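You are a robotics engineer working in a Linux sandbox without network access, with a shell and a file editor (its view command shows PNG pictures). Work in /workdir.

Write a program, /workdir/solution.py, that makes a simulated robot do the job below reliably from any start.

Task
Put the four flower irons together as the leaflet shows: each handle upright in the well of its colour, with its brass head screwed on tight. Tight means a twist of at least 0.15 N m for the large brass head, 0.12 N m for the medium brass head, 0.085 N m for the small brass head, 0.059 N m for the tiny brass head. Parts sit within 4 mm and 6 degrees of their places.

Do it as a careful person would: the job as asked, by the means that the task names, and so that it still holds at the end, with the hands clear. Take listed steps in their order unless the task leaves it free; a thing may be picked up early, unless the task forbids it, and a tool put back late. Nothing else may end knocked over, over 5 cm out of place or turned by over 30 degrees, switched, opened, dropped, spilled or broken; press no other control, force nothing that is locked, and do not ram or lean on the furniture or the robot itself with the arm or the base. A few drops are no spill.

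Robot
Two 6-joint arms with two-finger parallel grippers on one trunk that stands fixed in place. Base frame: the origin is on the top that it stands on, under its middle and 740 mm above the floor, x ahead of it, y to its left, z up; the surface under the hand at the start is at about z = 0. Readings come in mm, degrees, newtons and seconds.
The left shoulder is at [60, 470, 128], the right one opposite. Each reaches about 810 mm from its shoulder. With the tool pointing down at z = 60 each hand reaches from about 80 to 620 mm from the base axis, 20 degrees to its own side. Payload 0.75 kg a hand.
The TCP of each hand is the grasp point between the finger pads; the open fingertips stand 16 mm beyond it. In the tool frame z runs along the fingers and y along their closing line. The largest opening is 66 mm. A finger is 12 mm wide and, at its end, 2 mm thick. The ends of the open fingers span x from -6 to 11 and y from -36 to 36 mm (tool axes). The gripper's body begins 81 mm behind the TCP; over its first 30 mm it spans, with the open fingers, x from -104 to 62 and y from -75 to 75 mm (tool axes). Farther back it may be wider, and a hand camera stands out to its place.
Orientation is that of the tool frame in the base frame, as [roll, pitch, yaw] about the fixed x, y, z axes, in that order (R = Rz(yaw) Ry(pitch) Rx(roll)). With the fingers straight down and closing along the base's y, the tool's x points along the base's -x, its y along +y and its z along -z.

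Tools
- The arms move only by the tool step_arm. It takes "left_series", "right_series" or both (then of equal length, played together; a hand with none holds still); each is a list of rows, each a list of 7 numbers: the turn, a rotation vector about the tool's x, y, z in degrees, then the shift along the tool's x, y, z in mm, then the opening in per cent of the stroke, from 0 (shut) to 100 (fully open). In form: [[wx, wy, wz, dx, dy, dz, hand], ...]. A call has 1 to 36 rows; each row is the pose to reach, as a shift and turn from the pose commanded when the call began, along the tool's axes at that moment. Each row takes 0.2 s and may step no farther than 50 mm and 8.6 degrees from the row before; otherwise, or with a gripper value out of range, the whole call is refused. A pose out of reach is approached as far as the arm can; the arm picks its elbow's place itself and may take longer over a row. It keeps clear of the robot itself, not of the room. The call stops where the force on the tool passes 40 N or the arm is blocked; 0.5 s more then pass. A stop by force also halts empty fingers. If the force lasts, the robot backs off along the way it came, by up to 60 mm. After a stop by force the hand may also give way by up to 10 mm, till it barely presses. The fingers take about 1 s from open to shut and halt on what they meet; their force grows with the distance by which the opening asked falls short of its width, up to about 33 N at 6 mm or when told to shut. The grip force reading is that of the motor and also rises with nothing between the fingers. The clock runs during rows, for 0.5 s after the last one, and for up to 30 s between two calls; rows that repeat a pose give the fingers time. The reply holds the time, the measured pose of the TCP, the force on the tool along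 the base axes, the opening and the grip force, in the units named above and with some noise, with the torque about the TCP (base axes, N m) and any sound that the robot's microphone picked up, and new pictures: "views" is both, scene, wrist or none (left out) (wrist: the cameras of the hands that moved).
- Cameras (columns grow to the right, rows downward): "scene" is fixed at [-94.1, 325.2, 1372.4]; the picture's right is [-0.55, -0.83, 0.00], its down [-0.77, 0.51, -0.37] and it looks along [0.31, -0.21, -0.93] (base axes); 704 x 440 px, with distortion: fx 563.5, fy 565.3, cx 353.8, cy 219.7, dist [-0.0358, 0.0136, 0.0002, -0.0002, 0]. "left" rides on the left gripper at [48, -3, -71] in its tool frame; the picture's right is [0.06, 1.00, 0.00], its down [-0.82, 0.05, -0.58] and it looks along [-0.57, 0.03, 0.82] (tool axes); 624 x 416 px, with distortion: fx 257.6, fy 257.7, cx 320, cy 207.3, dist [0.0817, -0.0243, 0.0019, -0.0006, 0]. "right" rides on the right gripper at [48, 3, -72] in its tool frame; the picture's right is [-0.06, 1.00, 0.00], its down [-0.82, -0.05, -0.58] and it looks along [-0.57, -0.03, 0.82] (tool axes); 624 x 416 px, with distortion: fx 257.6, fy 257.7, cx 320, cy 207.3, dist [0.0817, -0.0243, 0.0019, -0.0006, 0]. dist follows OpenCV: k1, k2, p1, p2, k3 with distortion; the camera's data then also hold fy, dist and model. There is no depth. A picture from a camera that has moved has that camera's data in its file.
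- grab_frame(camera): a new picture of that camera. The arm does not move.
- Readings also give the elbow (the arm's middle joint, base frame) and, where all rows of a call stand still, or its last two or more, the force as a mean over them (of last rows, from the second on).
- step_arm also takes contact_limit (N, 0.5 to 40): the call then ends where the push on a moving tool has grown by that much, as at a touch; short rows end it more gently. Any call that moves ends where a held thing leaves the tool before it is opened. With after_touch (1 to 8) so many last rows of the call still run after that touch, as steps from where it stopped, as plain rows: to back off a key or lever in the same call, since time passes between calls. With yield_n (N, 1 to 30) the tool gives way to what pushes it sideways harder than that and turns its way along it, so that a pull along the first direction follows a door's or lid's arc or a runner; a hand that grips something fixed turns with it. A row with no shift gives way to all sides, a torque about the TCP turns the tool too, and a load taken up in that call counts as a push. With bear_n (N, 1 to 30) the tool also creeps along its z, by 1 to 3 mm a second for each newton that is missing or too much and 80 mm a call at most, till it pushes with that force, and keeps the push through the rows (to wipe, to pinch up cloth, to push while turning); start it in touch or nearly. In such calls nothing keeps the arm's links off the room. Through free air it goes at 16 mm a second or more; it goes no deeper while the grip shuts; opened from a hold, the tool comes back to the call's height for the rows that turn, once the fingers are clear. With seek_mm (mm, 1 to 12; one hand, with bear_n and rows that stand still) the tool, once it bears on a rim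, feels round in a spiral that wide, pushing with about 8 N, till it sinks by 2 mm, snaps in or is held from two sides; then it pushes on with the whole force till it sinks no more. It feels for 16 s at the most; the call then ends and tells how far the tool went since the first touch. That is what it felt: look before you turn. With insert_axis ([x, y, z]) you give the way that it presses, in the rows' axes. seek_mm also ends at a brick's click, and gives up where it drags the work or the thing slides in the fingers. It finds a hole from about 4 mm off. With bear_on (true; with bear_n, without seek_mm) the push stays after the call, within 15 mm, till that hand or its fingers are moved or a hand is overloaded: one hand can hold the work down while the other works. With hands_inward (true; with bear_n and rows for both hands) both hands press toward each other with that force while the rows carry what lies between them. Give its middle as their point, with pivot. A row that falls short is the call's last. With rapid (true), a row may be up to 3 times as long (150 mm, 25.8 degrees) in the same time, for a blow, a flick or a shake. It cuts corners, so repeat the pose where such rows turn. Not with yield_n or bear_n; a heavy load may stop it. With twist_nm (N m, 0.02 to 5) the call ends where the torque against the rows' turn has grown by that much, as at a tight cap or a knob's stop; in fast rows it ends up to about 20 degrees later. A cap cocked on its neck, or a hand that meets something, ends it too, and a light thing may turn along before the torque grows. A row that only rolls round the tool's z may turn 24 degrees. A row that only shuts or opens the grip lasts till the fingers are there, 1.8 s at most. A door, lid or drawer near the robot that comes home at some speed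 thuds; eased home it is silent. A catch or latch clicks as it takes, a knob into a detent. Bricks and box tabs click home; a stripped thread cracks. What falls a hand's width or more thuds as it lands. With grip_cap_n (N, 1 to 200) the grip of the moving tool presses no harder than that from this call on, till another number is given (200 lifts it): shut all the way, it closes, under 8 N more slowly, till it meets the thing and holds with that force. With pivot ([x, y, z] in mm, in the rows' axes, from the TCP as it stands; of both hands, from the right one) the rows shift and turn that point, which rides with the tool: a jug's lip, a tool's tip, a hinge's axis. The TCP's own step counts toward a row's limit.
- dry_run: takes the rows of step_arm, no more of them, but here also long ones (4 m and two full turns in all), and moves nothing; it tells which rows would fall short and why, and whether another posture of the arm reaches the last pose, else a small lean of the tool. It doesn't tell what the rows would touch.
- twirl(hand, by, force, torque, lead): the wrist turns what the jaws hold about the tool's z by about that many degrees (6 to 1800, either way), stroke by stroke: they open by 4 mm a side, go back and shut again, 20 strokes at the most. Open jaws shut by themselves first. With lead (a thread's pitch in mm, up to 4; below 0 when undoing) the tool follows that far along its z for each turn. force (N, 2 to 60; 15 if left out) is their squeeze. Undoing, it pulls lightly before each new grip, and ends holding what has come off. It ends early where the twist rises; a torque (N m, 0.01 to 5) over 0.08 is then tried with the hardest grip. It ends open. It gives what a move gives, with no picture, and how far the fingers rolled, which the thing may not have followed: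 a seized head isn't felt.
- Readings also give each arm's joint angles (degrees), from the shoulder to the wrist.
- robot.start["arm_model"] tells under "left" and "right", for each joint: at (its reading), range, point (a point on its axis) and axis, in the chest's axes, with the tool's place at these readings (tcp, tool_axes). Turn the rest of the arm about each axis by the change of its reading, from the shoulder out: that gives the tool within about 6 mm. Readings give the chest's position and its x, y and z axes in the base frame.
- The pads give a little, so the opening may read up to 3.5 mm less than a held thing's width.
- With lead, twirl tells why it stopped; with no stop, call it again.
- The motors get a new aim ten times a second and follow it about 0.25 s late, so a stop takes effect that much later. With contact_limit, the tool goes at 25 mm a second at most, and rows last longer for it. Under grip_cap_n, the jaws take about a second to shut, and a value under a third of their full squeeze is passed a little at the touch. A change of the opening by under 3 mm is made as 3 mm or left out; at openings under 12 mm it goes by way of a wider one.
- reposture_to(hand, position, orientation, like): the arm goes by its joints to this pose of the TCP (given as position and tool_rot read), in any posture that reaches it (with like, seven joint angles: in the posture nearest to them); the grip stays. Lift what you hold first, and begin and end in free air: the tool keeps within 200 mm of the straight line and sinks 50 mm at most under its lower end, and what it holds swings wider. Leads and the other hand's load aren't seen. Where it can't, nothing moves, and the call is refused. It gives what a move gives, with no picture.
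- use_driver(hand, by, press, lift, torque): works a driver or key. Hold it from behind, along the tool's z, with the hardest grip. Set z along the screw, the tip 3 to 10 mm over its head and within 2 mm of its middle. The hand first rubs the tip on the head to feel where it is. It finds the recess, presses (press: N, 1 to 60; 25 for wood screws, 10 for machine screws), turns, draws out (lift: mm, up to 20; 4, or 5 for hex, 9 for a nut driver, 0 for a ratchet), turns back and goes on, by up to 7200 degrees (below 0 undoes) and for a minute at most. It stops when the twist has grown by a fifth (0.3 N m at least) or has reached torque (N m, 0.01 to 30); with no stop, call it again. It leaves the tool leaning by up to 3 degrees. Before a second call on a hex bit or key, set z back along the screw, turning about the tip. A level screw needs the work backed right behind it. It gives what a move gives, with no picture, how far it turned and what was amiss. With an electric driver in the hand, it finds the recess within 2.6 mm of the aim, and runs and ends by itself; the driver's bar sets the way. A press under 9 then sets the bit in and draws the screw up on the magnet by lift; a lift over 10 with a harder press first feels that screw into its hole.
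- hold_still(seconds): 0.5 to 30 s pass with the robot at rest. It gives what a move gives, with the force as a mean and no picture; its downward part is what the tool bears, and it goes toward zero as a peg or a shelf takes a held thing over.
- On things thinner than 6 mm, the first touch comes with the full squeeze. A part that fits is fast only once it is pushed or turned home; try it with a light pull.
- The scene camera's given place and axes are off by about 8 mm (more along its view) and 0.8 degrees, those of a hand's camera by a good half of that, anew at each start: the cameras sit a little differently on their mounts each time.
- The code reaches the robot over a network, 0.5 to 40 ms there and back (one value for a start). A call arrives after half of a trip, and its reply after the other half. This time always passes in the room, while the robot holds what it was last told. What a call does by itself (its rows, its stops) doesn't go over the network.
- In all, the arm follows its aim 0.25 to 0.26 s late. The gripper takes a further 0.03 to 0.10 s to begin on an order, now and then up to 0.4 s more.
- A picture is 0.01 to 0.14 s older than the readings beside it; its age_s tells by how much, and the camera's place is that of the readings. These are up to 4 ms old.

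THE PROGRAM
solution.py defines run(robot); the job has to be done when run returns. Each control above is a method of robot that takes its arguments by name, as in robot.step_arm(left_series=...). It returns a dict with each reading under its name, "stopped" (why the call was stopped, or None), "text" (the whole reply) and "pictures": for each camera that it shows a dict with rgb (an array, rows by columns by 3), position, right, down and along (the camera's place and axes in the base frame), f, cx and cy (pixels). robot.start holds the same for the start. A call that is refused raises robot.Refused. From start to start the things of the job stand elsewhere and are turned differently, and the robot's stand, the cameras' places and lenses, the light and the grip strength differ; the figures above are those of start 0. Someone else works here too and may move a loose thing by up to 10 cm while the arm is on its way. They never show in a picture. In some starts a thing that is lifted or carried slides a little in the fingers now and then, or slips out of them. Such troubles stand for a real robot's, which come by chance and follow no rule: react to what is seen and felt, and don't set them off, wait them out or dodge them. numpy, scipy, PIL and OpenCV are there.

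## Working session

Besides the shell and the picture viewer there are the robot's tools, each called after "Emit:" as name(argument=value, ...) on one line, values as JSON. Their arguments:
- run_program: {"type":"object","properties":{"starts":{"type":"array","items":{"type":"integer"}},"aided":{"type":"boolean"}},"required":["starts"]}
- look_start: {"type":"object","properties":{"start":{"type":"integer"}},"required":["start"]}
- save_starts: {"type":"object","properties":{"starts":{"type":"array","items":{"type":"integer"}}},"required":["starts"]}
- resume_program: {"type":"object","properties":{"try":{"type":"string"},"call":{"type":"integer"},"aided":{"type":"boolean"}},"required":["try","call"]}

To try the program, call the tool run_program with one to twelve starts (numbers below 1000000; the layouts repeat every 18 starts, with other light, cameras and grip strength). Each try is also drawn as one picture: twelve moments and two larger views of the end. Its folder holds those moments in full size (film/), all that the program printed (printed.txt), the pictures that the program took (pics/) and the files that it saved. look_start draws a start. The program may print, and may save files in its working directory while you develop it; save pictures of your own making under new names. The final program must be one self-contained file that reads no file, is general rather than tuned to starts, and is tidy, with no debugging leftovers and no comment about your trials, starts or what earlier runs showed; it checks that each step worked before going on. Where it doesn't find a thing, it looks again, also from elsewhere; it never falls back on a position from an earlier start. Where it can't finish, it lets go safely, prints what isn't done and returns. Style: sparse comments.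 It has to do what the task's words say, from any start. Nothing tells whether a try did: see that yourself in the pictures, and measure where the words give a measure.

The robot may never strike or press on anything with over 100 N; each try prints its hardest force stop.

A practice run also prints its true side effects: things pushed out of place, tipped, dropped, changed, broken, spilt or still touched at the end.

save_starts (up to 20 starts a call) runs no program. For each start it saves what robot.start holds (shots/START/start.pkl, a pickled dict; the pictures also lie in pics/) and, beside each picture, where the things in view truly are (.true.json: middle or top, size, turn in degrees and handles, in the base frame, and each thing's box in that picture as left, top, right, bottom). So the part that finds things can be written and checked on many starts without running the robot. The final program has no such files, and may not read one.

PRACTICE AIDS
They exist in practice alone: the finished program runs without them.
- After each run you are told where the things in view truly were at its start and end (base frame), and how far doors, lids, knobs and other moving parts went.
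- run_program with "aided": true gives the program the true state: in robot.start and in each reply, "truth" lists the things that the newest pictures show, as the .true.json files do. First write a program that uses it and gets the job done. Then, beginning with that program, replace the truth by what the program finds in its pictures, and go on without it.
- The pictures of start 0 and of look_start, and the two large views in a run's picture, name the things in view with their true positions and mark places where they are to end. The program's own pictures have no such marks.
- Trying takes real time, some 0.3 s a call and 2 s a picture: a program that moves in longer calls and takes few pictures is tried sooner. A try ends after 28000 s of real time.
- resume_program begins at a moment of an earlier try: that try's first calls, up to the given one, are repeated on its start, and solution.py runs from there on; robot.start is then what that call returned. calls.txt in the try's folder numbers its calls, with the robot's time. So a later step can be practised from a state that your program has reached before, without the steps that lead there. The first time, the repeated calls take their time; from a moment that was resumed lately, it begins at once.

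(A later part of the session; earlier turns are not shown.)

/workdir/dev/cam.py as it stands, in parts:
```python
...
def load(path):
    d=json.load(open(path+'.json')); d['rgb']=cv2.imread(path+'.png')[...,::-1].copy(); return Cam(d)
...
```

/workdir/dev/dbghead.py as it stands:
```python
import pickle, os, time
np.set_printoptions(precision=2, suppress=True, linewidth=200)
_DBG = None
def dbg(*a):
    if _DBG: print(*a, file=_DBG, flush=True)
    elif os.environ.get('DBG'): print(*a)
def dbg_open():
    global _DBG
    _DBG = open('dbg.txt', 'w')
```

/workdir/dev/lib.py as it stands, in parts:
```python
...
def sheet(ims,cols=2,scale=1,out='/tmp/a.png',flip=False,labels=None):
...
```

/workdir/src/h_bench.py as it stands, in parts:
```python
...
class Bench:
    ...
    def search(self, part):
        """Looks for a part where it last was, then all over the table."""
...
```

```bash
cd /workdir; grep '^#' runs/028_start19/dbg.txt | grep -v '^#      tip\|stroke\|checked\|gauge' | sed -E 's/([0-9]\.[0-9]{2})[0-9]+/\1/g' | cut -c1-150 | tail -n +30 | head -80
```

```text
# pick large head left cost 1.55 axis [-1.   -0.   -0.09] tool z [-0.2   0.19 -0.96] 60.0
# TROUBLE the large head has moved
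# pick large head left cost 0.86 axis [-0.77 -0.    0.64] tool z [ 0.25 -0.37 -0.9 ] 60.0
# TROUBLE the left arm stopped: stopped in row 6 (left hand): the held thing left the tool; the commanded pose is now the measured one
# pick large head left cost 9.81 axis [-0.74  0.52  0.42] tool z [-0.27 -0.48 -0.83] 51.0
# lay down large head [ 149.41 -161.24   30.22]
# pick large head right cost 2.05 axis [-0.98 -0.    0.17] tool z [-0.43 -0.05 -0.9 ] 60.0
# TROUBLE the large head is not where it was
# pick green handle left cost 1.19 axis [-0.97 -0.   -0.26] tool z [-0.26 -0.01 -0.96] 42.8
# insert cost 1.56 tool z [ 0.97  0.   -0.24]
# confirm green handle (array([ 0.7 ,  1.91, -0.93]), np.float64(0.13))
# pick medium head left cost 2.43 axis [-0.98 -0.    0.17] tool z [ 0.08  0.28 -0.96] 50.0
# TROUBLE the medium head is not where it was
# pick medium head right cost 2.10 axis [-0.77  0.    0.64] tool z [ 0.01  0.34 -0.94] 50.0
# TROUBLE the medium head is not where it was
# pick medium head right cost 4.15 axis [-0.91  0.    0.42] tool z [ 0.02  0.39 -0.92] 41.0
# set cost 1.65 tool z [-0.51  0.76 -0.4 ]
# steady green handle left cost 1.33 tool z [ 0.84  0.48 -0.26]
# TROUBLE the green handle is not in its well
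# lay down medium head [ 249.07 -273.79   26.84]
# pick medium head right cost 2.10 axis [-0.91  0.    0.42] tool z [-0.11  0.26 -0.96] 50.0
# set cost 0.93 tool z [-0.29  0.81 -0.51]
# steady green handle left cost 1.44 tool z [ 0.95  0.17 -0.26]
# TROUBLE the green handle is not in its well
# lay down medium head [ 250.23 -330.18   17.28]
# TROUBLE the right arm stopped: stopped in row 3 (right hand): the force on the tool passed its limit at 41 N (the readings are from after the stop);
# lay down medium head [ 250.29 -440.04   17.28]
# pick medium head right cost 1.43 axis [-0.98  0.    0.17] tool z [-0.1  -0.03 -0.99] 50.0
# set cost 1.49 tool z [-0.43  0.88 -0.17]
# steady green handle left cost 1.68 tool z [ 0.95  0.17 -0.26]
# TROUBLE the green handle is not in its well
# lay down medium head [ 250.23 -380.82   21.27]
# pick medium head right cost 1.18 axis [-0.98 -0.    0.17] tool z [-0.01  0.03 -1.  ] 50.0
# set cost 2.21 tool z [-0.26  0.95 -0.17]
# steady green handle left cost 1.75 tool z [ 0.97  0.   -0.26]
# confirm medium head (array([ 1.06,  1.11, -1.46]), np.float64(0.86))
# tighten medium head left cost 1.59 tool z [-0.  0. -1.]
# steady green handle right cost 2.64 tool z [ 0.98 -0.17 -0.12]
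# TROUBLE the medium head is not on its handle
# lean green handle [-0.58 -1.14 -0.  ]
# pick blue handle left cost 1.06 axis [-0.97 -0.   -0.26] tool z [-0.26 -0.01 -0.97] 42.8
# insert cost 1.73 tool z [ 0.96  0.17 -0.23]
# confirm blue handle (array([ 0.22,  1.01, -0.33]), np.float64(0.23))
# pick small head right cost 6.27 axis [-0.98  0.    0.17] tool z [ 0.27 -0.07 -0.96] 35.0
# set cost 1.23 tool z [-0.44  0.89 -0.15]
# steady blue handle left cost 1.52 tool z [ 0.95  0.17 -0.26]
# confirm small head (array([-0.09,  2.72, -1.6 ]), np.float64(1.32))
# tighten small head right cost 2.51 tool z [ 0.02  0.03 -1.  ]
# steady blue handle left cost 1.52 tool z [ 0.95  0.17 -0.26]
# TROUBLE a pose is out of reach
# TROUBLE a pose is out of reach
# lean blue handle [ 0.5  -0.47 -0.  ]
# pick yellow handle left cost 0.38 axis [-0.97 -0.   -0.26] tool z [-0.24 -0.01 -0.97] 42.8
# insert cost 1.94 tool z [ 0.96 -0.17 -0.23]
# TROUBLE the left arm stopped: stopped in row 4 (left hand): the held thing left the tool; the commanded pose is now the measured one
# pick yellow handle left cost 2.23 axis [-0.97 -0.   -0.26] tool z [ 0.66  0.32 -0.68] 42.8
# TROUBLE the yellow handle is not where it was
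# pick yellow handle left cost 2.10 axis [-0.97  0.   -0.26] tool z [ 0.56  0.06 -0.83] 42.8
# TROUBLE the yellow handle is not where it was
# pick yellow handle left cost 1.71 axis [-0.97  0.   -0.26] tool z [ 0.33  0.01 -0.94] 50.0
# TROUBLE the yellow handle is not where it was
# pick yellow handle left cost 1.57 axis [-0.97  0.   -0.26] tool z [ 0.33 -0.   -0.94] 50.0
# TROUBLE the yellow handle is not where it was
# pick yellow handle left cost 3.14 axis [-0.97  0.   -0.26] tool z [ 0.36 -0.   -0.93] 42.8
# TROUBLE the yellow handle is not where it was
# pick yellow handle left cost 2.37 axis [-0.97 -0.   -0.26] tool z [ 0.31  0.13 -0.94] 50.0
# TROUBLE the yellow handle is not where it was
# pick yellow handle left cost 5.75 axis [-0.99  0.   -0.12] tool z [ 0.57  0.41 -0.71] 50.0
# insert cost 2.86 tool z [ 0.96 -0.24 -0.15]
# TROUBLE the left arm stopped: stopped in row 4 (left hand): the held thing left the tool; the commanded pose is now the measured one
# pick large head right cost 4.78 axis [-0.98 -0.    0.17] tool z [ 0.3  -0.29 -0.91] 51.0
# TROUBLE the fingers missed the large head
# pick large head right cost 4.41 axis [-0.98  0.    0.17] tool z [ 0.2  -0.21 -0.96] 51.0
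# TROUBLE the right arm stopped: it fell short
# pick large head right cost 5.14 axis [-0.98  0.    0.17] tool z [ 0.18 -0.22 -0.96] 51.0
# TROUBLE the right arm stopped: it fell short
# lean green handle [-0.92 -0.56 -0.  ]
# lean blue handle [ 1.26 -0.5  -0.  ]
```

```bash
cd /workdir; export OMP_NUM_THREADS=1; cat > dev/pics.py <<'E'
exec(open('/workdir/dev/lib.py').read())
import sys
# usage: pics.py cols scale run:call,call ...
ims=[];lab=[]
for a in sys.argv[3:]:
    run,calls=a.split(':'); calls=[int(c) for c in calls.split(',')]; got={}
    with open(glob.glob('/workdir/runs/'+run+'*')[0]+'/rec.pkl','rb') as f:
        while len(got)<len(calls):
            try: n,name,kw,r=pickle.load(f)
            except EOFError: break
            if n in calls and name=='grab_frame': got[n]=np.asarray(r['pictures'][kw['camera']]['rgb'])[...,:3]
    for c in calls:
        if c in got: ims.append(got[c]); lab.append('%s %d'%(run,c))
sheet(ims,int(sys.argv[1]),float(sys.argv[2]),labels=lab)
E
for s in 19 24; do echo == $s; grep -B6 "TROUBLE the .* is not where it was\|TROUBLE the .* is not in its well\|TROUBLE .* not on its handle" runs/028_start$s/dbg.txt | grep "call\|refit\|TROUBLE" | awk '/call/{c=$2} /refit/{r=r" "$(NF-1)"/"$NF} /TROUBLE/{print c, r, $4, $5; r=""}'; done
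```

```text
== 19
706  0/0.0 6/0.08 large head
732  0/0.0 0/0.0 medium head
755  0/0.0 0/0.0 medium head
774  12/0.92 12/0.92 green handle
799  12/0.71 13/0.72 green handle
830  11/1.0 11/1.0 green handle
965  14/0.39 15/0.42 medium head
1149  1/0.02 8/0.09 yellow handle
1157  3/0.06 1/0.02 yellow handle
1165  3/0.27 3/0.27 yellow handle
1173  8/0.29 4/0.36 yellow handle
1181  11/0.23 6/0.55 yellow handle
1189  12/0.75 10/0.34 yellow handle
== 24
167  14/0.27 7/0.2 large head
189  17/0.21 14/0.17 large head
429  0/0.0 0/0.0 medium head
437  18/0.22 15/0.19 medium head
448  26/0.32 1/0.01 9/0.13 medium head
459  21/0.26 22/0.28 medium head
468  0/0.0 11/0.13 medium head
617  0/0.0 0/0.0 yellow handle
673  0/0.0 0/0.0 tiny head
681  0/0.0 0/0.0 tiny head
691  0/0.0 0/0.0 tiny head
702  19/0.24 10/0.13 tiny head
```

```bash
cd /workdir; export OMP_NUM_THREADS=1; python3 dev/pics.py 3 0.7 028_start19:732,774,830,965,1149,1157,1165,1173,1189
```

```text
(no output)
```

View /tmp/a.png

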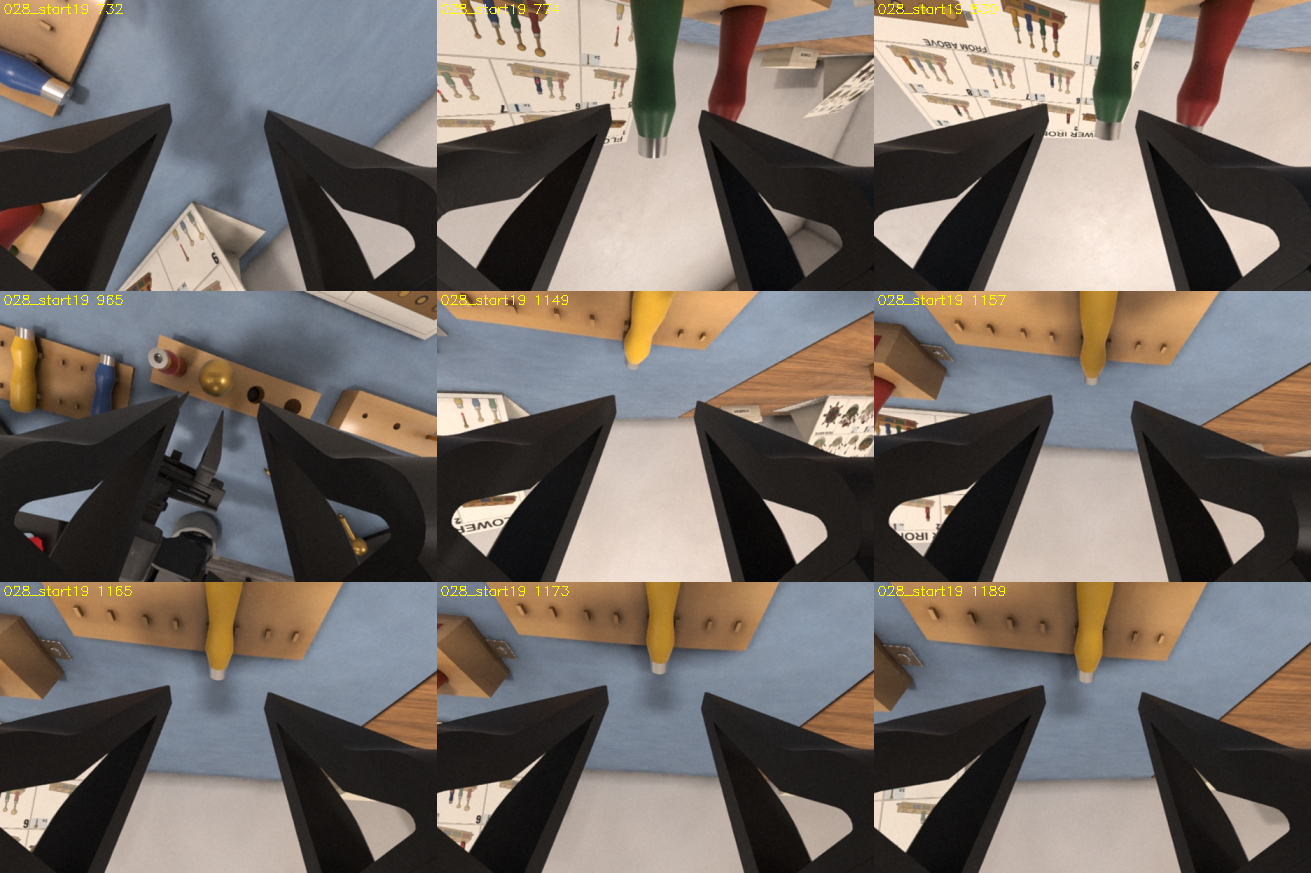

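```bash
cd /workdir; export OMP_NUM_THREADS=1; grep '^#\|found' runs/028_start24/dbg.txt | grep -v '^#      tip\|stroke\|checked\|gauge' | sed -E 's/([0-9]\.[0-9]{2})[0-9]+/\1/g' | cut -c1-130 | head -90
```

```text
   found blue handle [200.99 323.34  21.62] [ 0.98 -0.22  0.  ] 0.92
   found red handle [214.49 381.96  21.75] [ 0.97 -0.22  0.  ] 0.83
   found large head [ 336.06 -332.15   19.27] [-0.39 -0.89 -0.23] 0.82
   found small head [399.33 102.33  10.71] [-0.76  0.64 -0.15] 0.82
   found medium head [ 498.11 -148.22   12.92] [-0.91 -0.4  -0.14] 0.79
   found green handle [240.65 498.53  22.92] [ 0.98 -0.22 -0.  ] 0.78
   found yellow handle [227.94 440.51  21.55] [ 0.97 -0.23  0.02] 0.78
   found tiny head [ 215.97 -275.23   73.95] [ 0.  0. -1.] 0.64
# boxed in? small head None 2.70
# pick small head left cost 2.70 axis [-0.94 -0.3   0.17] tool z [-0.02  0.02 -1.  ] 44.0
# lay down small head [148.3  220.6   19.61]
# TROUBLE the left arm stopped: stopped in row 5 (left hand): the held thing left the tool; the commanded pose is now the measured
# pick red handle left cost 1.22 axis [-0.97 -0.   -0.26] tool z [-0.25  0.06 -0.97] 42.8
# insert cost 1.39 tool z [-0.63 -0.74 -0.23]
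# confirm red handle (array([-1.36,  1.15, -1.05]), np.float64(0.78))
# pick large head right cost 0.91 axis [-0.98 -0.    0.17] tool z [ 0.01  0.06 -1.  ] 60.0
# set cost 1.09 tool z [-0.49  0.85 -0.17]
# steady red handle left cost 1.09 tool z [-0.74 -0.62 -0.26]
# TROUBLE the right arm stopped: it fell short
# lay down large head [ 396.93 -273.21   25.86]
# TROUBLE the right arm stopped: stopped in row 6 (right hand): the force on the tool passed its limit at 40 N (the readings are f
# lay down large head [ 353.56 -275.02   25.86]
# TROUBLE the right arm stopped: stopped in row 5 (right hand): the held thing left the tool; the commanded pose is now the measur
   found small head [114.71 235.03  19.96] [-0.82  0.54 -0.15] 0.59
   found tiny head [127.58 207.51  33.79] [-0.84  0.52 -0.16] 0.45
   found small head [107.56 254.19  11.17] [-0.86  0.49 -0.12] 0.74
   found tiny head [179.37 252.33  63.56] [-0.89  0.39 -0.23] 0.39
   found small head [107.21 254.97  11.37] [-0.87  0.48 -0.13] 0.77
   found medium head [329.17 417.1   24.14] [-0.98  0.19  0.04] 0.43
   found tiny head [233.98 435.48  31.09] [ 0.61 -0.44  0.66] 0.34
   found small head [107.21 254.97  11.37] [-0.87  0.48 -0.13] 0.77
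   found medium head [ 497.64 -147.66   12.87] [-0.9  -0.42 -0.14] 0.70
   found tiny head [ 215.94 -275.32   74.49] [-0.  0. -1.] 0.41
   found large head [244.93 435.21  25.47] [-0.35 -0.26  0.9 ] 0.18
# pick large head left cost 3.88 axis [-0.94 -0.   -0.34] tool z [-0.75  0.03 -0.66] 60.0
# TROUBLE the large head is not where it was
   found tiny head [232.68 436.21  25.52] [ 0.94 -0.33 -0.01] 0.27
   found small head [111.25 261.95  16.21] [0.41 0.79 0.45] 0.25
   found medium head [238.88 437.32  22.5 ] [ 0.92 -0.36  0.15] 0.27
   found small head [111.25 261.95  16.21] [0.41 0.79 0.45] 0.25
   found small head [107.42 255.01  11.65] [-0.87  0.48 -0.13] 0.78
   found tiny head [426.84 -31.03 126.61] [-0.25 -0.78 -0.58] 0.36
   found medium head [466.9  -90.92  68.1 ] [-0.22 -0.77 -0.6 ] 0.33
   found large head [243.48 435.    18.94] [ 0.95 -0.25 -0.2 ] 0.22
# pick large head left cost 2.61 axis [-0.98  0.    0.17] tool z [ 0.02  0.16 -0.99] 60.0
# TROUBLE the large head is not where it was
   found small head [235.79 434.66  23.43] [ 0.96 -0.23  0.14] 0.31
   found medium head [101.24 251.18  13.47] [0.43 0.8  0.41] 0.27
   found tiny head [148.62 317.33  52.29] [0.44 0.73 0.52] 0.26
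   found medium head [238.98 437.41  22.62] [ 0.92 -0.37  0.14] 0.29
   found small head [115.61 267.62  19.57] [0.43 0.79 0.45] 0.27
   found small head [107.48 255.15  11.91] [-0.87  0.48 -0.13] 0.80
   found large head [367.57  57.81  19.99] [ 0.53 -0.82 -0.23] 0.55
   found medium head [239.2  437.71  23.4 ] [ 0.92 -0.35  0.14] 0.33
   found tiny head [402.27   8.24  13.45] [-0.44  0.65  0.61] 0.24
# pick large head left cost 2.51 axis [-0.91  0.    0.42] tool z [-0.08 -0.31 -0.95] 60.0
# set cost 1.01 tool z [ 0.88  0.25 -0.41]
# steady red handle right cost 2.37 tool z [-0.33  0.91 -0.26]
# confirm large head (array([ 2.27,  3.13, -0.6 ]), np.float64(1.14))
# tighten large head left cost 1.20 tool z [-0.  0. -1.]
# steady red handle right cost 2.32 tool z [ 0.74  0.62 -0.26]
# lean red handle [ 0.72 -0.87  0.  ]
# pick green handle left cost 1.17 axis [-0.97 -0.   -0.26] tool z [-0.25  0.06 -0.97] 42.8
# insert cost 1.59 tool z [ 0.97  0.   -0.24]
# confirm green handle (array([-0.28,  0.8 , -1.3 ]), np.float64(0.78))
# pick medium head left cost 1.59 axis [-1.   -0.   -0.09] tool z [ 0.05 -0.03 -1.  ] 50.0
# set cost 1.73 tool z [0.98 0.18 0.09]
# steady green handle right cost 1.87 tool z [-0.48  0.84 -0.26]
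# TROUBLE the left arm stopped: it fell short
# lay down medium head [146.62 164.93  17.65]
# pick medium head left cost 0.90 axis [-0.98 -0.    0.17] tool z [-0.07 -0.01 -1.  ] 50.0
# set cost 1.72 tool z [ 0.83  0.47 -0.3 ]
# steady green handle right cost 2.03 tool z [-0.48  0.84 -0.26]
# TROUBLE the left arm stopped: it fell short
# lay down medium head [143.91 161.23  17.34]
# TROUBLE the left arm stopped: stopped in row 6 (left hand): the held thing left the tool; the commanded pose is now the measured
   found small head [107.88 254.29  11.24] [-0.86  0.49 -0.13] 0.80
   found tiny head [127.73 279.77  64.44] [-0.87  0.28 -0.41] 0.47
   found medium head [108.29 198.67  95.24] [0.36 0.67 0.65] 0.24
# pick medium head left cost 1.24 axis [-1.   -0.   -0.09] tool z [ 0.14  0.57 -0.81] 50.0
# TROUBLE the medium head is not where it was
   found small head [107.66 254.81  11.38] [-0.87  0.48 -0.14] 0.74
   found tiny head [149.56 313.8  119.05] [0.39 0.42 0.82] 0.26
   found medium head [ 75.49 130.76  12.79] [ 0.87  0.43 -0.23] 0.21
# pick medium head left cost 1.47 axis [-0.98 -0.    0.17] tool z [-0.06 -0.   -1.  ] 50.0
# TROUBLE the medium head is not where it was
   found small head [107.56 255.33  11.23] [-0.85  0.51 -0.13] 0.68
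   found medium head [ 60.88 123.21  15.27] [ 0.97  0.24 -0.07] 0.26
   found tiny head [128.42 174.11  55.18] [0.02 0.47 0.88] 0.20
# pick medium head right cost 2.62 axis [-1.    0.   -0.09] tool z [-0.18  0.09 -0.98] 41.0
```

```bash
cd /workdir; for s in 19 23 24; do echo == $s; grep -B2 "the held thing left the tool; the commanded pose is now the measured one $\|^   .*left the tool" runs/028_start$s/dbg.txt | grep "rows" | sed -E 's/lag \[[^]]*\]//; s/\(.*//' | cut -c1-150; done; echo; for s in 23 24; do grep -B24 "TROUBLE.*fell short" runs/028_start$s/dbg.txt | grep "rows\|joint angles\|elbow\|position" | cut -c1-150 | head -40; done
```

```text
== 19
   right 26 rows at [ 394.18 -280.42  149.84]  F [-0.5  0.5 -0.9] w 0.0 26.1 t 167.7 stopped in row 6 
   left 3 rows at [448.8  332.73  22.11]  F [ 2.9 -0.2  0.2] w 36.8 32.8 t 893.0  {'grip_cap_n': 200}
   left 6 rows at [446.23 332.95  80.45]  F [ 0.3  0.  -0.3] w 0.0 23.0 t 895.2 stopped in row 6 
   left 35 rows at [283.12 358.57 181.74]  F [-0.6 -0.1 -2.4] w 0.0 26.2 t 1587.9 stopped in row 4 
   left 36 rows at [190.17 313.3  135.6 ]  F [-0.5  0.8  0.5] w 0.0 25.8 t 1715.0 stopped in row 4 
== 23
   right 3 rows at [ 346.34 -268.2    29.42]  F [-2.2 -3.  20.6] w 12.5 28.7 t 1003.5  {'grip_cap_n': 200}
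   right 8 rows at [ 343.99 -267.97   35.02]  F [ 1.6  1.2 -2. ] w 0.0 22.7 t 1004.5 stopped in row 3 
== 24
   left 16 rows at [151.01 221.15  95.61]  F [ 0.8 -1.4  1.7] w 20.4 32.1 t 172.0  
   left 5 rows at [147.38 221.57  30.4 ]  F [ 1.7 -0.7  2.4] w 0.0 16.6 t 173.6 stopped in row 5 
   right 22 rows at [287.46  99.57 207.38]  F [-0.2 -1.4 -0.4] w 0.0 24.8 t 270.2 stopped in row 5 
   left 22 rows at [148.54 147.08 113.4 ]  F [-1.  -0.2  1.3] w 26.1 33.7 t 777.6  
   left 6 rows at [146.25 158.26  44.87]  F [-1.1  0.8 -0.3] w 0.0 25.7 t 779.8 stopped in row 6 

   right 4 rows at [ 237.76 -132.28  246.03] lag [ -8.52 -12.4   31.52] F [-0.4 -5.7 -2.4] w 14.3 28.7 t 959.4  
   right 17 rows at [ 231.66 -138.72  296.66] lag [ -6.32 -12.73  27.85] F [-0.1  1.9 -2. ] w 14.3 29.1 t 963.3  
   right 36 rows at [ 228.95 -139.09  309.58] lag [-11.36 -21.69  49.84] F [ 2.3  1.8 -2.4] w 14.3 28.8 t 965.0  
left_position: [267.8, -139.1, 119.4]
left_joint angles: [87.0, 47.5, 0.0, 66.9, -88.5, 61.6, 110.7]
left_elbow: [74.1, 209.1, 287.2]
right_position: [217.6, -132.8, 307.3]
right_joint angles: [66.6, -28.3, 0.0, 146.4, -174.8, 36.3, 99.5]
right_elbow: [24.0, -552.9, 420.0]
   right 1 rows at [274.08 164.27 213.13] lag [  6.6    2.91 -26.67] F [ 4.5  6.  -2.3] w 36.9 32.7 t 262.5  
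   right 3 rows at [273.98 164.17 213.13] lag [  6.5    2.81 -22.67] F [ 6.3  9.5 -0.5] w 36.9 32.6 t 263.6  
   right 4 rows at [272.65 164.21 213.38] lag [  8.41   1.49 -23.47] F [ 6.3  8.  -0.9] w 36.9 32.7 t 264.9  
   right 3 rows at [272.45 163.21 213.99] lag [  8.53   2.47 -48.85] F [  2.    2.4 -11.4] w 36.9 32.6 t 266.1  
left_position: [278.2, 168.6, 99.8]
left_joint angles: [26.4, 26.4, 0.0, 106.9, 60.1, 93.1, -136.8]
left_elbow: [226.8, 386.8, 370.0]
right_position: [284.5, 162.8, 219.6]
right_joint angles: [58.1, 37.9, 0.0, 63.7, 81.9, 46.5, 87.4]
right_elbow: [182.1, -272.9, 327.9]
   left 4 rows at [260.73 101.32 246.99] lag [-11.93  -8.42  37.  ] F [-9.3  3.4 25.9] w 27.3 33.2 t 711.4  
   left 4 rows at [265.41 100.16 228.48] lag [-18.73 -12.75  44.55] F [-11.9   5.3  28.5] w 28.3 32.8 t 712.8  
left_position: [261.0, 84.9, 226.9]
left_joint angles: [89.7, 19.7, 0.0, 106.6, -91.2, 95.4, -54.0]
left_elbow: [60.9, 312.8, 390.2]
right_position: [296.8, 90.9, 94.7]
right_joint angles: [50.2, 43.8, 0.0, 77.3, 87.6, 62.6, -113.8]
right_elbow: [220.1, -278.2, 303.0]
   right 2 rows at [279.62  92.14 110.85] lag [ 1.82 -0.25  1.99] F [-3.6 -5.   1. ] w 47.9 0.2 t 765.0  
   right 1 rows at [279.93  93.86 111.81] lag [ 3.24 -0.99  2.32] F [-3.5 -4.8  1.1] w 47.9 0.1 t 765.8  
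   right 3 rows at [280.43  95.31 112.4 ] lag [3.74 0.41 2.92] F [-3.5 -5.4  2.2] w 26.0 33.0 t 767.3  {'grip_cap_n': 200}
   left 21 rows at [280.02  95.99 223.52] lag [ 19.62   5.23 -52.25] F [-0.5 -7.4 -0.2] w 26.1 33.4 t 772.2  
left_position: [279.9, 81.5, 225.2]
left_joint angles: [84.0, 24.7, 0.0, 81.1, -65.3, 101.0, -62.0]
left_elbow: [79.0, 291.0, 376.1]
right_position: [292.6, 96.5, 116.5]
right_joint angles: [50.8, 42.4, 0.0, 76.5, 88
```

```bash
cd /workdir; f=runs/028_start24/dbg.txt; n=$(grep -n "TROUBLE the left arm stopped: it fell short" $f | head -1 | cut -d: -f1); sed -n "$((n-52)),$((n-16))p" $f | grep -v "^left_\|^right_" | cut -c1-170; f=runs/028_start23/dbg.txt; n=$(grep -n "TROUBLE the right arm stopped: it fell short" $f | head -1 | cut -d: -f1);  sed -n "$((n-60)),$((n+30))p" $f | grep -v "^left_\|^right_\|refit" | cut -c1-170
```

```text
     settle [-0.93 -0.5  -1.31]
   left 3 rows at [235.81 437.51  31.36] lag [-3.91 -1.11 -2.14] F [-1.1  0.5 -0.1] w 26.3 33.0 t 688.0  {'grip_cap_n': 200}
   left 6 rows at [231.48 438.08  92.11] lag [-6.36 -0.85 -5.35] F [-0.3  0.2 -3.3] w 26.3 33.4 t 689.8  
   [call 374 picture {'camera': 'left'}]
      refit medium head 10 shift [ 1.97  0.36 -3.1 ] axis [-0.2   0.65  3.16] 27 0.33
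      refit medium head 10 shift [-1.24  0.01  5.39] axis [ 1.06 -1.2  17.32] 19 0.23
      refit medium head 10 shift [ 2.19  0.34 -3.73] axis [ 3.06 -2.88 24.15] 19 0.25
      refit medium head 26 shift [  5.98  -0.36 -12.08] axis [-0.15  1.37  8.18] 26 0.32
      refit medium head 26 shift [ 1.44  0.46 -1.67] axis [ 85.7   -2.45 -44.31] 20 0.28
      refit medium head 26 shift [-1.69 -0.03  5.67] axis [ 3.97 -5.53 26.03] 18 0.24
    hold [0.22 0.   5.86] [-1.   -0.   -0.09] slant 95.24549699837972 w 26.3 False
# set cost 1.7310746018293859 tool z [0.98 0.18 0.09]
# steady green handle right cost 1.8757316930442243 tool z [-0.48  0.84 -0.26]
   right 3 rows at [ 196.27 -403.76  298.44] lag [-1.53 -1.88 -2.26] F [ 0.9  2.  -0.1] w 49.1 0.0 t 691.5  {'grip_cap_n': 200}
   right 22 rows at [277.8   72.38 113.33] lag [ 3.28 -2.3   3.36] F [-5.2 -5.2  1.2] w 49.1 0.1 t 696.4  
   [call 377 picture {'camera': 'right'}]
      refit green handle 10 shift [ 0.61 -1.76 -1.03] axis [-0.62 -0.28 -0.  ] 30 0.83
   right 3 rows at [275.53  95.48 110.34] lag [ 2.09 -2.45  3.11] F [-3.9 -4.9  1.8] w 49.1 0.0 t 697.7  
     settle [-1.92 -0.41 -0.37]
   right 3 rows at [276.23  96.3  111.02] lag [ 2.79 -1.65  3.81] F [-3.8 -5.3  2. ] w 26.0 33.4 t 699.2  {'grip_cap_n': 200}
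   left 36 rows at [239.9   87.4  430.96] lag [-1.38  0.71  2.95] F [-0.3 -0.6  1.8] w 26.3 33.2 t 707.3  
   left 9 rows at [265.8   93.74 257.41] lag [-3.47 -3.13 12.72] F [-2.8 -1.8  8. ] w 26.3 33.0 t 709.6  
   [call 382 picture {'camera': 'left'}]
      refit medium head 10 shift [ 2.54 -0.14 -2.57] axis [-0.13  1.58  1.98] 32 0.38
      refit medium head 10 shift [ 2.78 -0.17 -3.14] axis [  9.52   1.97 -26.69] 25 0.33
      refit medium head 10 shift [ 2.88 -0.19 -3.32] axis [ 3.14 -2.75 24.4 ] 27 0.36
      refit medium head 26 shift [ 2.47 -0.13 -2.39] axis [-0.13  1.55  1.89] 32 0.38
      refit medium head 26 shift [ 2.62 -0.25 -2.77] axis [ 63.06   0.95 -51.74] 23 0.33
      refit medium head 26 shift [ 2.3  -0.2  -2.01] axis [ 4.89 -4.96 28.36] 25 0.34
    hold [ 2.76 -0.14  3.29] [-1.    0.02 -0.06] slant 93.25632907113359 w 26.3 True
=== checkpoint over call 382
   left 4 rows at [260.73 101.32 246.99] lag [-11.93  -8.42  37.  ] F [-9.3  3.4 25.9] w 27.3 33.2 t 711.4  
     settle [-4.57 -6.93 24.64]
   left 4 rows at [265.41 100.16 228.48] lag [-18.73 -12.75  44.55] F [-11.9   5.3  28.5] w 28.3 32.8 t 712.8  
t: 712.8
#   gauge [-13.61   1.26  14.51] bore [ 262.4  -132.57  170.72] clues 5 [-1.83  1.25 -0.11 -0.22 -0.05] axis [-0.14 -0.02 -0.99] TRUE [-17.22  18.24  73.62] tilts 95 1
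   right 13 rows at [ 238.06 -133.89  254.47] lag [ -0.53 -11.81   9.81] F [ -2.2 -10.3   3.1] w 14.3 29.1 t 940.6  
     settle [-12.57   0.61   5.09]
   right 9 rows at [ 240.6  -134.1   253.16] lag [-2.71 -9.66  8.41] F [-1.2 -9.4  3. ] w 14.3 29.0 t 943.1  
     settle [-9.23 -0.5   3.9 ]
   [call 666 picture {'camera': 'right'}]
    hold [ 1.76 -0.02 10.93] [ 0.19  0.98 -0.08] slant -113.0409039873089 w 14.3 True
   [call 667 picture {'camera': 'left'}]
      bore [6.25 5.5 ] 0.42
#   gauge [-17.64   5.81  14.33] bore [ 265.83 -129.89  172.68] clues 5 [0.86 0.67 0.98 0.01 0.45] axis [-0.05  0.11 -0.99] TRUE [-19.74  19.    79.5 ] tilts 101 2
   right 15 rows at [ 234.71 -132.55  252.75] lag [-10.42 -12.06  17.17] F [ -4.6 -13.    4.6] w 14.3 29.4 t 946.5  
     settle [-20.7    2.05  10.8 ]
   right 18 rows at [ 237.26 -132.58  247.17] lag [ -7.82 -11.96  11.47] F [ 0.  -7.5 -0.4] w 14.3 29.1 t 950.6  
     settle [-18.48   0.97   5.11]
   right 18 rows at [ 236.84 -132.74  247.25] lag [ -8.22 -12.16  11.57] F [ 0.3 -8.1  0.3] w 14.3 29.1 t 954.7  
     settle [-19.07   0.64   5.15]
#      tip [-19.07   0.64   8.15] F [ 0.3 -8.1  0.3]
   right 3 rows at [ 236.81 -132.74  247.26] lag [ -8.22 -12.16  28.72] F [-0.3 -7.8  0.2] w 14.3 28.9 t 955.4  
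#      tip [-19.08   0.62   8.17] F [-0.3 -7.8  0.2]
   right 1 rows at [ 237.47 -133.17  246.15] lag [ -7.52 -12.56  27.62] F [-0.8 -8.8 -1.5] w 14.3 29.5 t 956.1  
#      tip [-19.65   2.78   7.04] F [-0.8 -8.8 -1.5]
   right 1 rows at [ 237.13 -131.75  246.77] lag [ -7.92 -11.16  28.22] F [ 0.1 -6.1 -0.4] w 14.3 29.3 t 956.9  
#      tip [-17.49  -1.45   7.83] F [ 0.1 -6.1 -0.4]
   right 1 rows at [ 237.66 -132.28  246.04] lag [ -7.32 -11.66  27.52] F [ 0.  -6.8 -2.5] w 14.3 28.9 t 957.6  
   right 3 rows at [ 237.66 -132.28  246.04] lag [ -7.32 -11.66  31.52] F [-0.5 -6.  -2.4] w 14.3 27.9 t 958.7  
#      tip [-18.29   0.32   6.91] F [-0.5 -6.  -2.4]
   right 4 rows at [ 237.76 -132.28  246.03] lag [ -8.52 -12.4   31.52] F [-0.4 -5.7 -2.4] w 14.3 28.7 t 959.4  
#      tip [-18.19   0.32   6.9 ] F [-0.4 -5.7 -2.4]
   right 17 rows at [ 231.66 -138.72  296.66] lag [ -6.32 -12.73  27.85] F [-0.1  1.9 -2. ] w 14.3 29.1 t 963.3  
#      tip [-26.94   2.24  57.96] F [-0.1  1.9 -2. ]
   right 36 rows at [ 228.95 -139.09  309.58] lag [-11.36 -21.69  49.84] F [ 2.3  1.8 -2.4] w 14.3 28.8 t 965.0  
t: 965.0
right hand out of 
# TROUBLE the right arm stopped: it fell short
# lay down tiny head [ 351.55 -276.9    19.8 ]
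   right 36 rows at [ 372.49 -305.79  105.33] lag [-1.66  2.75  3.22] F [-2.9 -2.5 -0.5] w 14.3 29.1 t 973.2  
   right 9 rows at [ 341.5  -253.28   89.61] lag [-2.1   2.54  4.16] F [-3.9 -2.3 -0.7] w 14.3 28.8 t 975.5  
   right 4 rows at [ 352.79 -273.85   37.48] lag [1.85 7.69 7.82] F [0.2 1.1 1.2] w 14.3 28.9 t 976.9  
   right 2 rows at [ 350.91 -276.36   20.97] lag [2.1  8.67 8.38] F [0.7 1.  3. ] w 14.3 29.1 t 977.8  
     settle [-0.64  0.54  1.17]
   right 3 rows at [ 350.63 -276.78   19.75] lag [ 1.8   8.27 11.18] F [-1.1  0.2 13.6] w 14.3 28.7 t 978.9  
   right 3 rows at [ 345.87 -275.53   20.74] lag [-2.9   9.37 12.18] F [-7.3 -2.3 18.8] w 26.3 0.1 t 980.2  {'grip_cap_n': 200}
   right 4 rows at [ 349.58 -278.76   54.81] lag [-4.6   3.06 -3.52] F [-0.6 -0.1 -2.7] w 28.1 0.0 t 981.5  
   left 3 rows at [ 285.36 -127.19  109.32] lag [ 1.34  0.37 -1.93] F [ 1.1  0.  -0.2] w 44.5 0.1 t 983.0  {'grip_cap_n': 200}
   left 3 rows at [ 250.77 -116.79  116.62] lag [  2.65  -1.44 -11.62] F [ 1.  -9.7 -1.4] w 44.5 0.0 t 984.1  
   left 21 rows at [190.62 400.02 303.91] lag [-3.97 -1.56  2.56] F [ 0.  -2.1  2. ] w 44.5 0.0 t 988.9  
   right 14 rows at [ 202.85 -404.86  301.65] lag [ 1.77 -0.76 -0.66] F [ 0.1 -0.3 -2.5] w 28.1 0.1 t 992.3  
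=== checkpoint step call 689
# pick tiny head right cost 1.4010276037155625 axis [-0.98 -0.    0.17] tool z [ 0.09  0.07 -0.99] 38.0
   right 3 rows at [ 201.64 -405.9   302.48] lag [ 0.57 -1.76  0.24] F [-0.1 -1.2 -3.1] w 38.2 0.0 t 994.5  {'grip_cap_n': 200}
   right 10 rows at [ 334.79 -267.67   87.44] lag [1.5  5.19 5.64] F [1.4 0.9 3. ] w 38.2 0.1 t 997.0  
   [call 692 picture {'camera': 'right'}]
   right 5 rows at [ 338.04 -270.44   45.99] lag [1.05 5.62 7.44] F [ 1.1 -0.1  1.4] w 38.2 0.0 t 998.6  
     settle [-1.06  0.26  2.69]
   [call 694 picture {'camera': 'right'}]
   right 4 rows at [ 343.27 -271.36   29.03] lag [ 4.34  3.76 17.07] F [-4.4 -6.5 23.7] w 39.0 2.5 t 1000.1  
     settle [ 2.1  -1.53 10.67]
   right 2 rows at [ 345.52 -271.93   29.13] lag [ 6.95  2.98 17.27] F [-6.  -7.6 24.2] w 39.3 2.2 t 1001.1  
     settle [ 4.35 -2.1  10.78]
   right 2 rows at [ 346.03 -272.14   29.26] lag [ 7.36  2.71 17.31] F [-3.  -4.7 21.6] w 38.7 2.1 t 1002.0  
```

```bash
cd /workdir; cat > /tmp/sh.py <<'E'
import re,glob,collections,sys
for d in sorted(glob.glob('/workdir/runs/028_start2[0123]'))+['/workdir/runs/026_start0']:
    rows=collections.OrderedDict(); call=0; ctx=''
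    for l in open(d+'/dbg.txt'):
        m=re.search(r'\[call (\d+)',l)
        if m: call=int(m.group(1))
        if l.startswith('# ') and l[2]!=' ': ctx=l.split()[1]
        m=re.match(r'\s+refit (\w+) (\w+) .* (\d+) ([\d.]+)$',l)
        if m:
            k=(call,m.group(1),ctx); v=(int(m.group(3)),float(m.group(4)))
            rows[k]=max(rows.get(k,(0,0)),v,key=lambda v:v[0]*v[1])
    print(d[-8:],len(rows),' '.join('%d:%s/%s:%d/%.2f'%(k[0],k[1],k[2][:4],*v) for k,v in rows.items() if v[1]<0.62 or v[0]<22))
E
python3 /tmp/sh.py
```

```text
_start20 40 92:red/inse:39/0.54 251:green/inse:39/0.56 276:green/stea:16/0.89
_start21 46 230:large/stea:17/0.47 242:green/inse:46/0.60
_start22 100 73:red/inse:43/0.61 392:blue/pick:41/0.59 577:tiny/stea:50/0.60 708:large/lean:20/0.56 710:medium/lean:16/0.44 712:small/lean:17/0.33
_start23 152 232:green/inse:37/0.54 383:blue/inse:39/0.55 391:blue/inse:39/0.55 533:yellow/inse:43/0.60 541:yellow/inse:42/0.58 552:yellow/inse:39/0.55 557:yellow/inse:40/0.56 586:tiny/stea:26/0.50 586:yellow/stea:31/0.60 592:tiny/stea:0/0.00 602:tiny/stea:0/0.00 610:tiny/stea:48/0.58 611:tiny/stea:0/0.00 611:yellow/stea:31/0.58 618:tiny/stea:46/0.60 619:tiny/stea:21/0.64 619:yellow/stea:28/0.54 626:yellow/stea:30/0.57 630:tiny/stea:8/0.11 630:yellow/stea:30/0.58 639:tiny/stea:46/0.55 640:tiny/stea:34/0.48 640:yellow/stea:29/0.56 642:tiny/stea:46/0.54 643:tiny/stea:28/0.49 645:tiny/stea:34/0.41 646:tiny/stea:21/0.38 648:tiny/stea:33/0.39 649:tiny/stea:18/0.36 649:yellow/stea:32/0.60 651:tiny/stea:35/0.45 652:tiny/stea:0/0.00 652:yellow/stea:28/0.53 662:tiny/stea:40/0.51 663:tiny/stea:0/0.00 666:tiny/stea:37/0.47 667:tiny/stea:0/0.00 692:tiny/pick:27/0.34 694:tiny/pick:31/0.37 844:large/lean:22/0.61 846:medium/lean:18/0.50
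6_start0 98 418:large/stea:31/0.50 891:tiny/stea:48/0.59 924:tiny/stea:40/0.55
```

```bash
cd /workdir; ls; wc -l src/*.py dev/*.py; cat dev/build.sh; ls runs | tail -20
```

```text
__pycache__
dev
pics
runs
shots
solution.py
src
start0
   156 src/a_geom.py
   143 src/b_view.py
   136 src/c_stand.py
   158 src/d_arm.py
   220 src/e_parts.py
   123 src/f_room.py
   138 src/g_find.py
   269 src/h_bench.py
   184 src/i_plan.py
   389 src/j_job.py
     5 src/z_run.py
    30 dev/base0.py
    48 dev/base1.py
    61 dev/base2.py
    98 dev/calib1.py
    52 dev/calib2.py
    29 dev/cam.py
     9 dev/dbghead.py
    46 dev/dbgtail.py
    22 dev/e1.py
    35 dev/e2.py
    21 dev/e3.py
    12 dev/e4.py
    21 dev/e5.py
    12 dev/e6.py
    16 dev/e7.py
    26 dev/e8.py
    48 dev/e9.py
    83 dev/expcal.py
    36 dev/kin.py
    71 dev/lib.py
    33 dev/mkdata.py
    17 dev/mont.py
     9 dev/pairs.py
    14 dev/pics.py
    20 dev/plot.py
    25 dev/tfind.py
    50 dev/tplan.py
  2865 total
#!/bin/bash
# usage: build.sh main.py
cd /workdir
cat src/a_geom.py dev/dbghead.py dev/dbgtail.py $(ls src/[b-y]_*.py) "$@" > solution.py
python3 -m py_compile solution.py
024_start24
024_start25
024_start26
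025_start27
025_start28
025_start29
025_start30
025_start31
025_start32
025_start33
025_start34
025_start35
026_start0
027_start0
028_start19
028_start20
028_start21
028_start22
028_start23
028_start24
```

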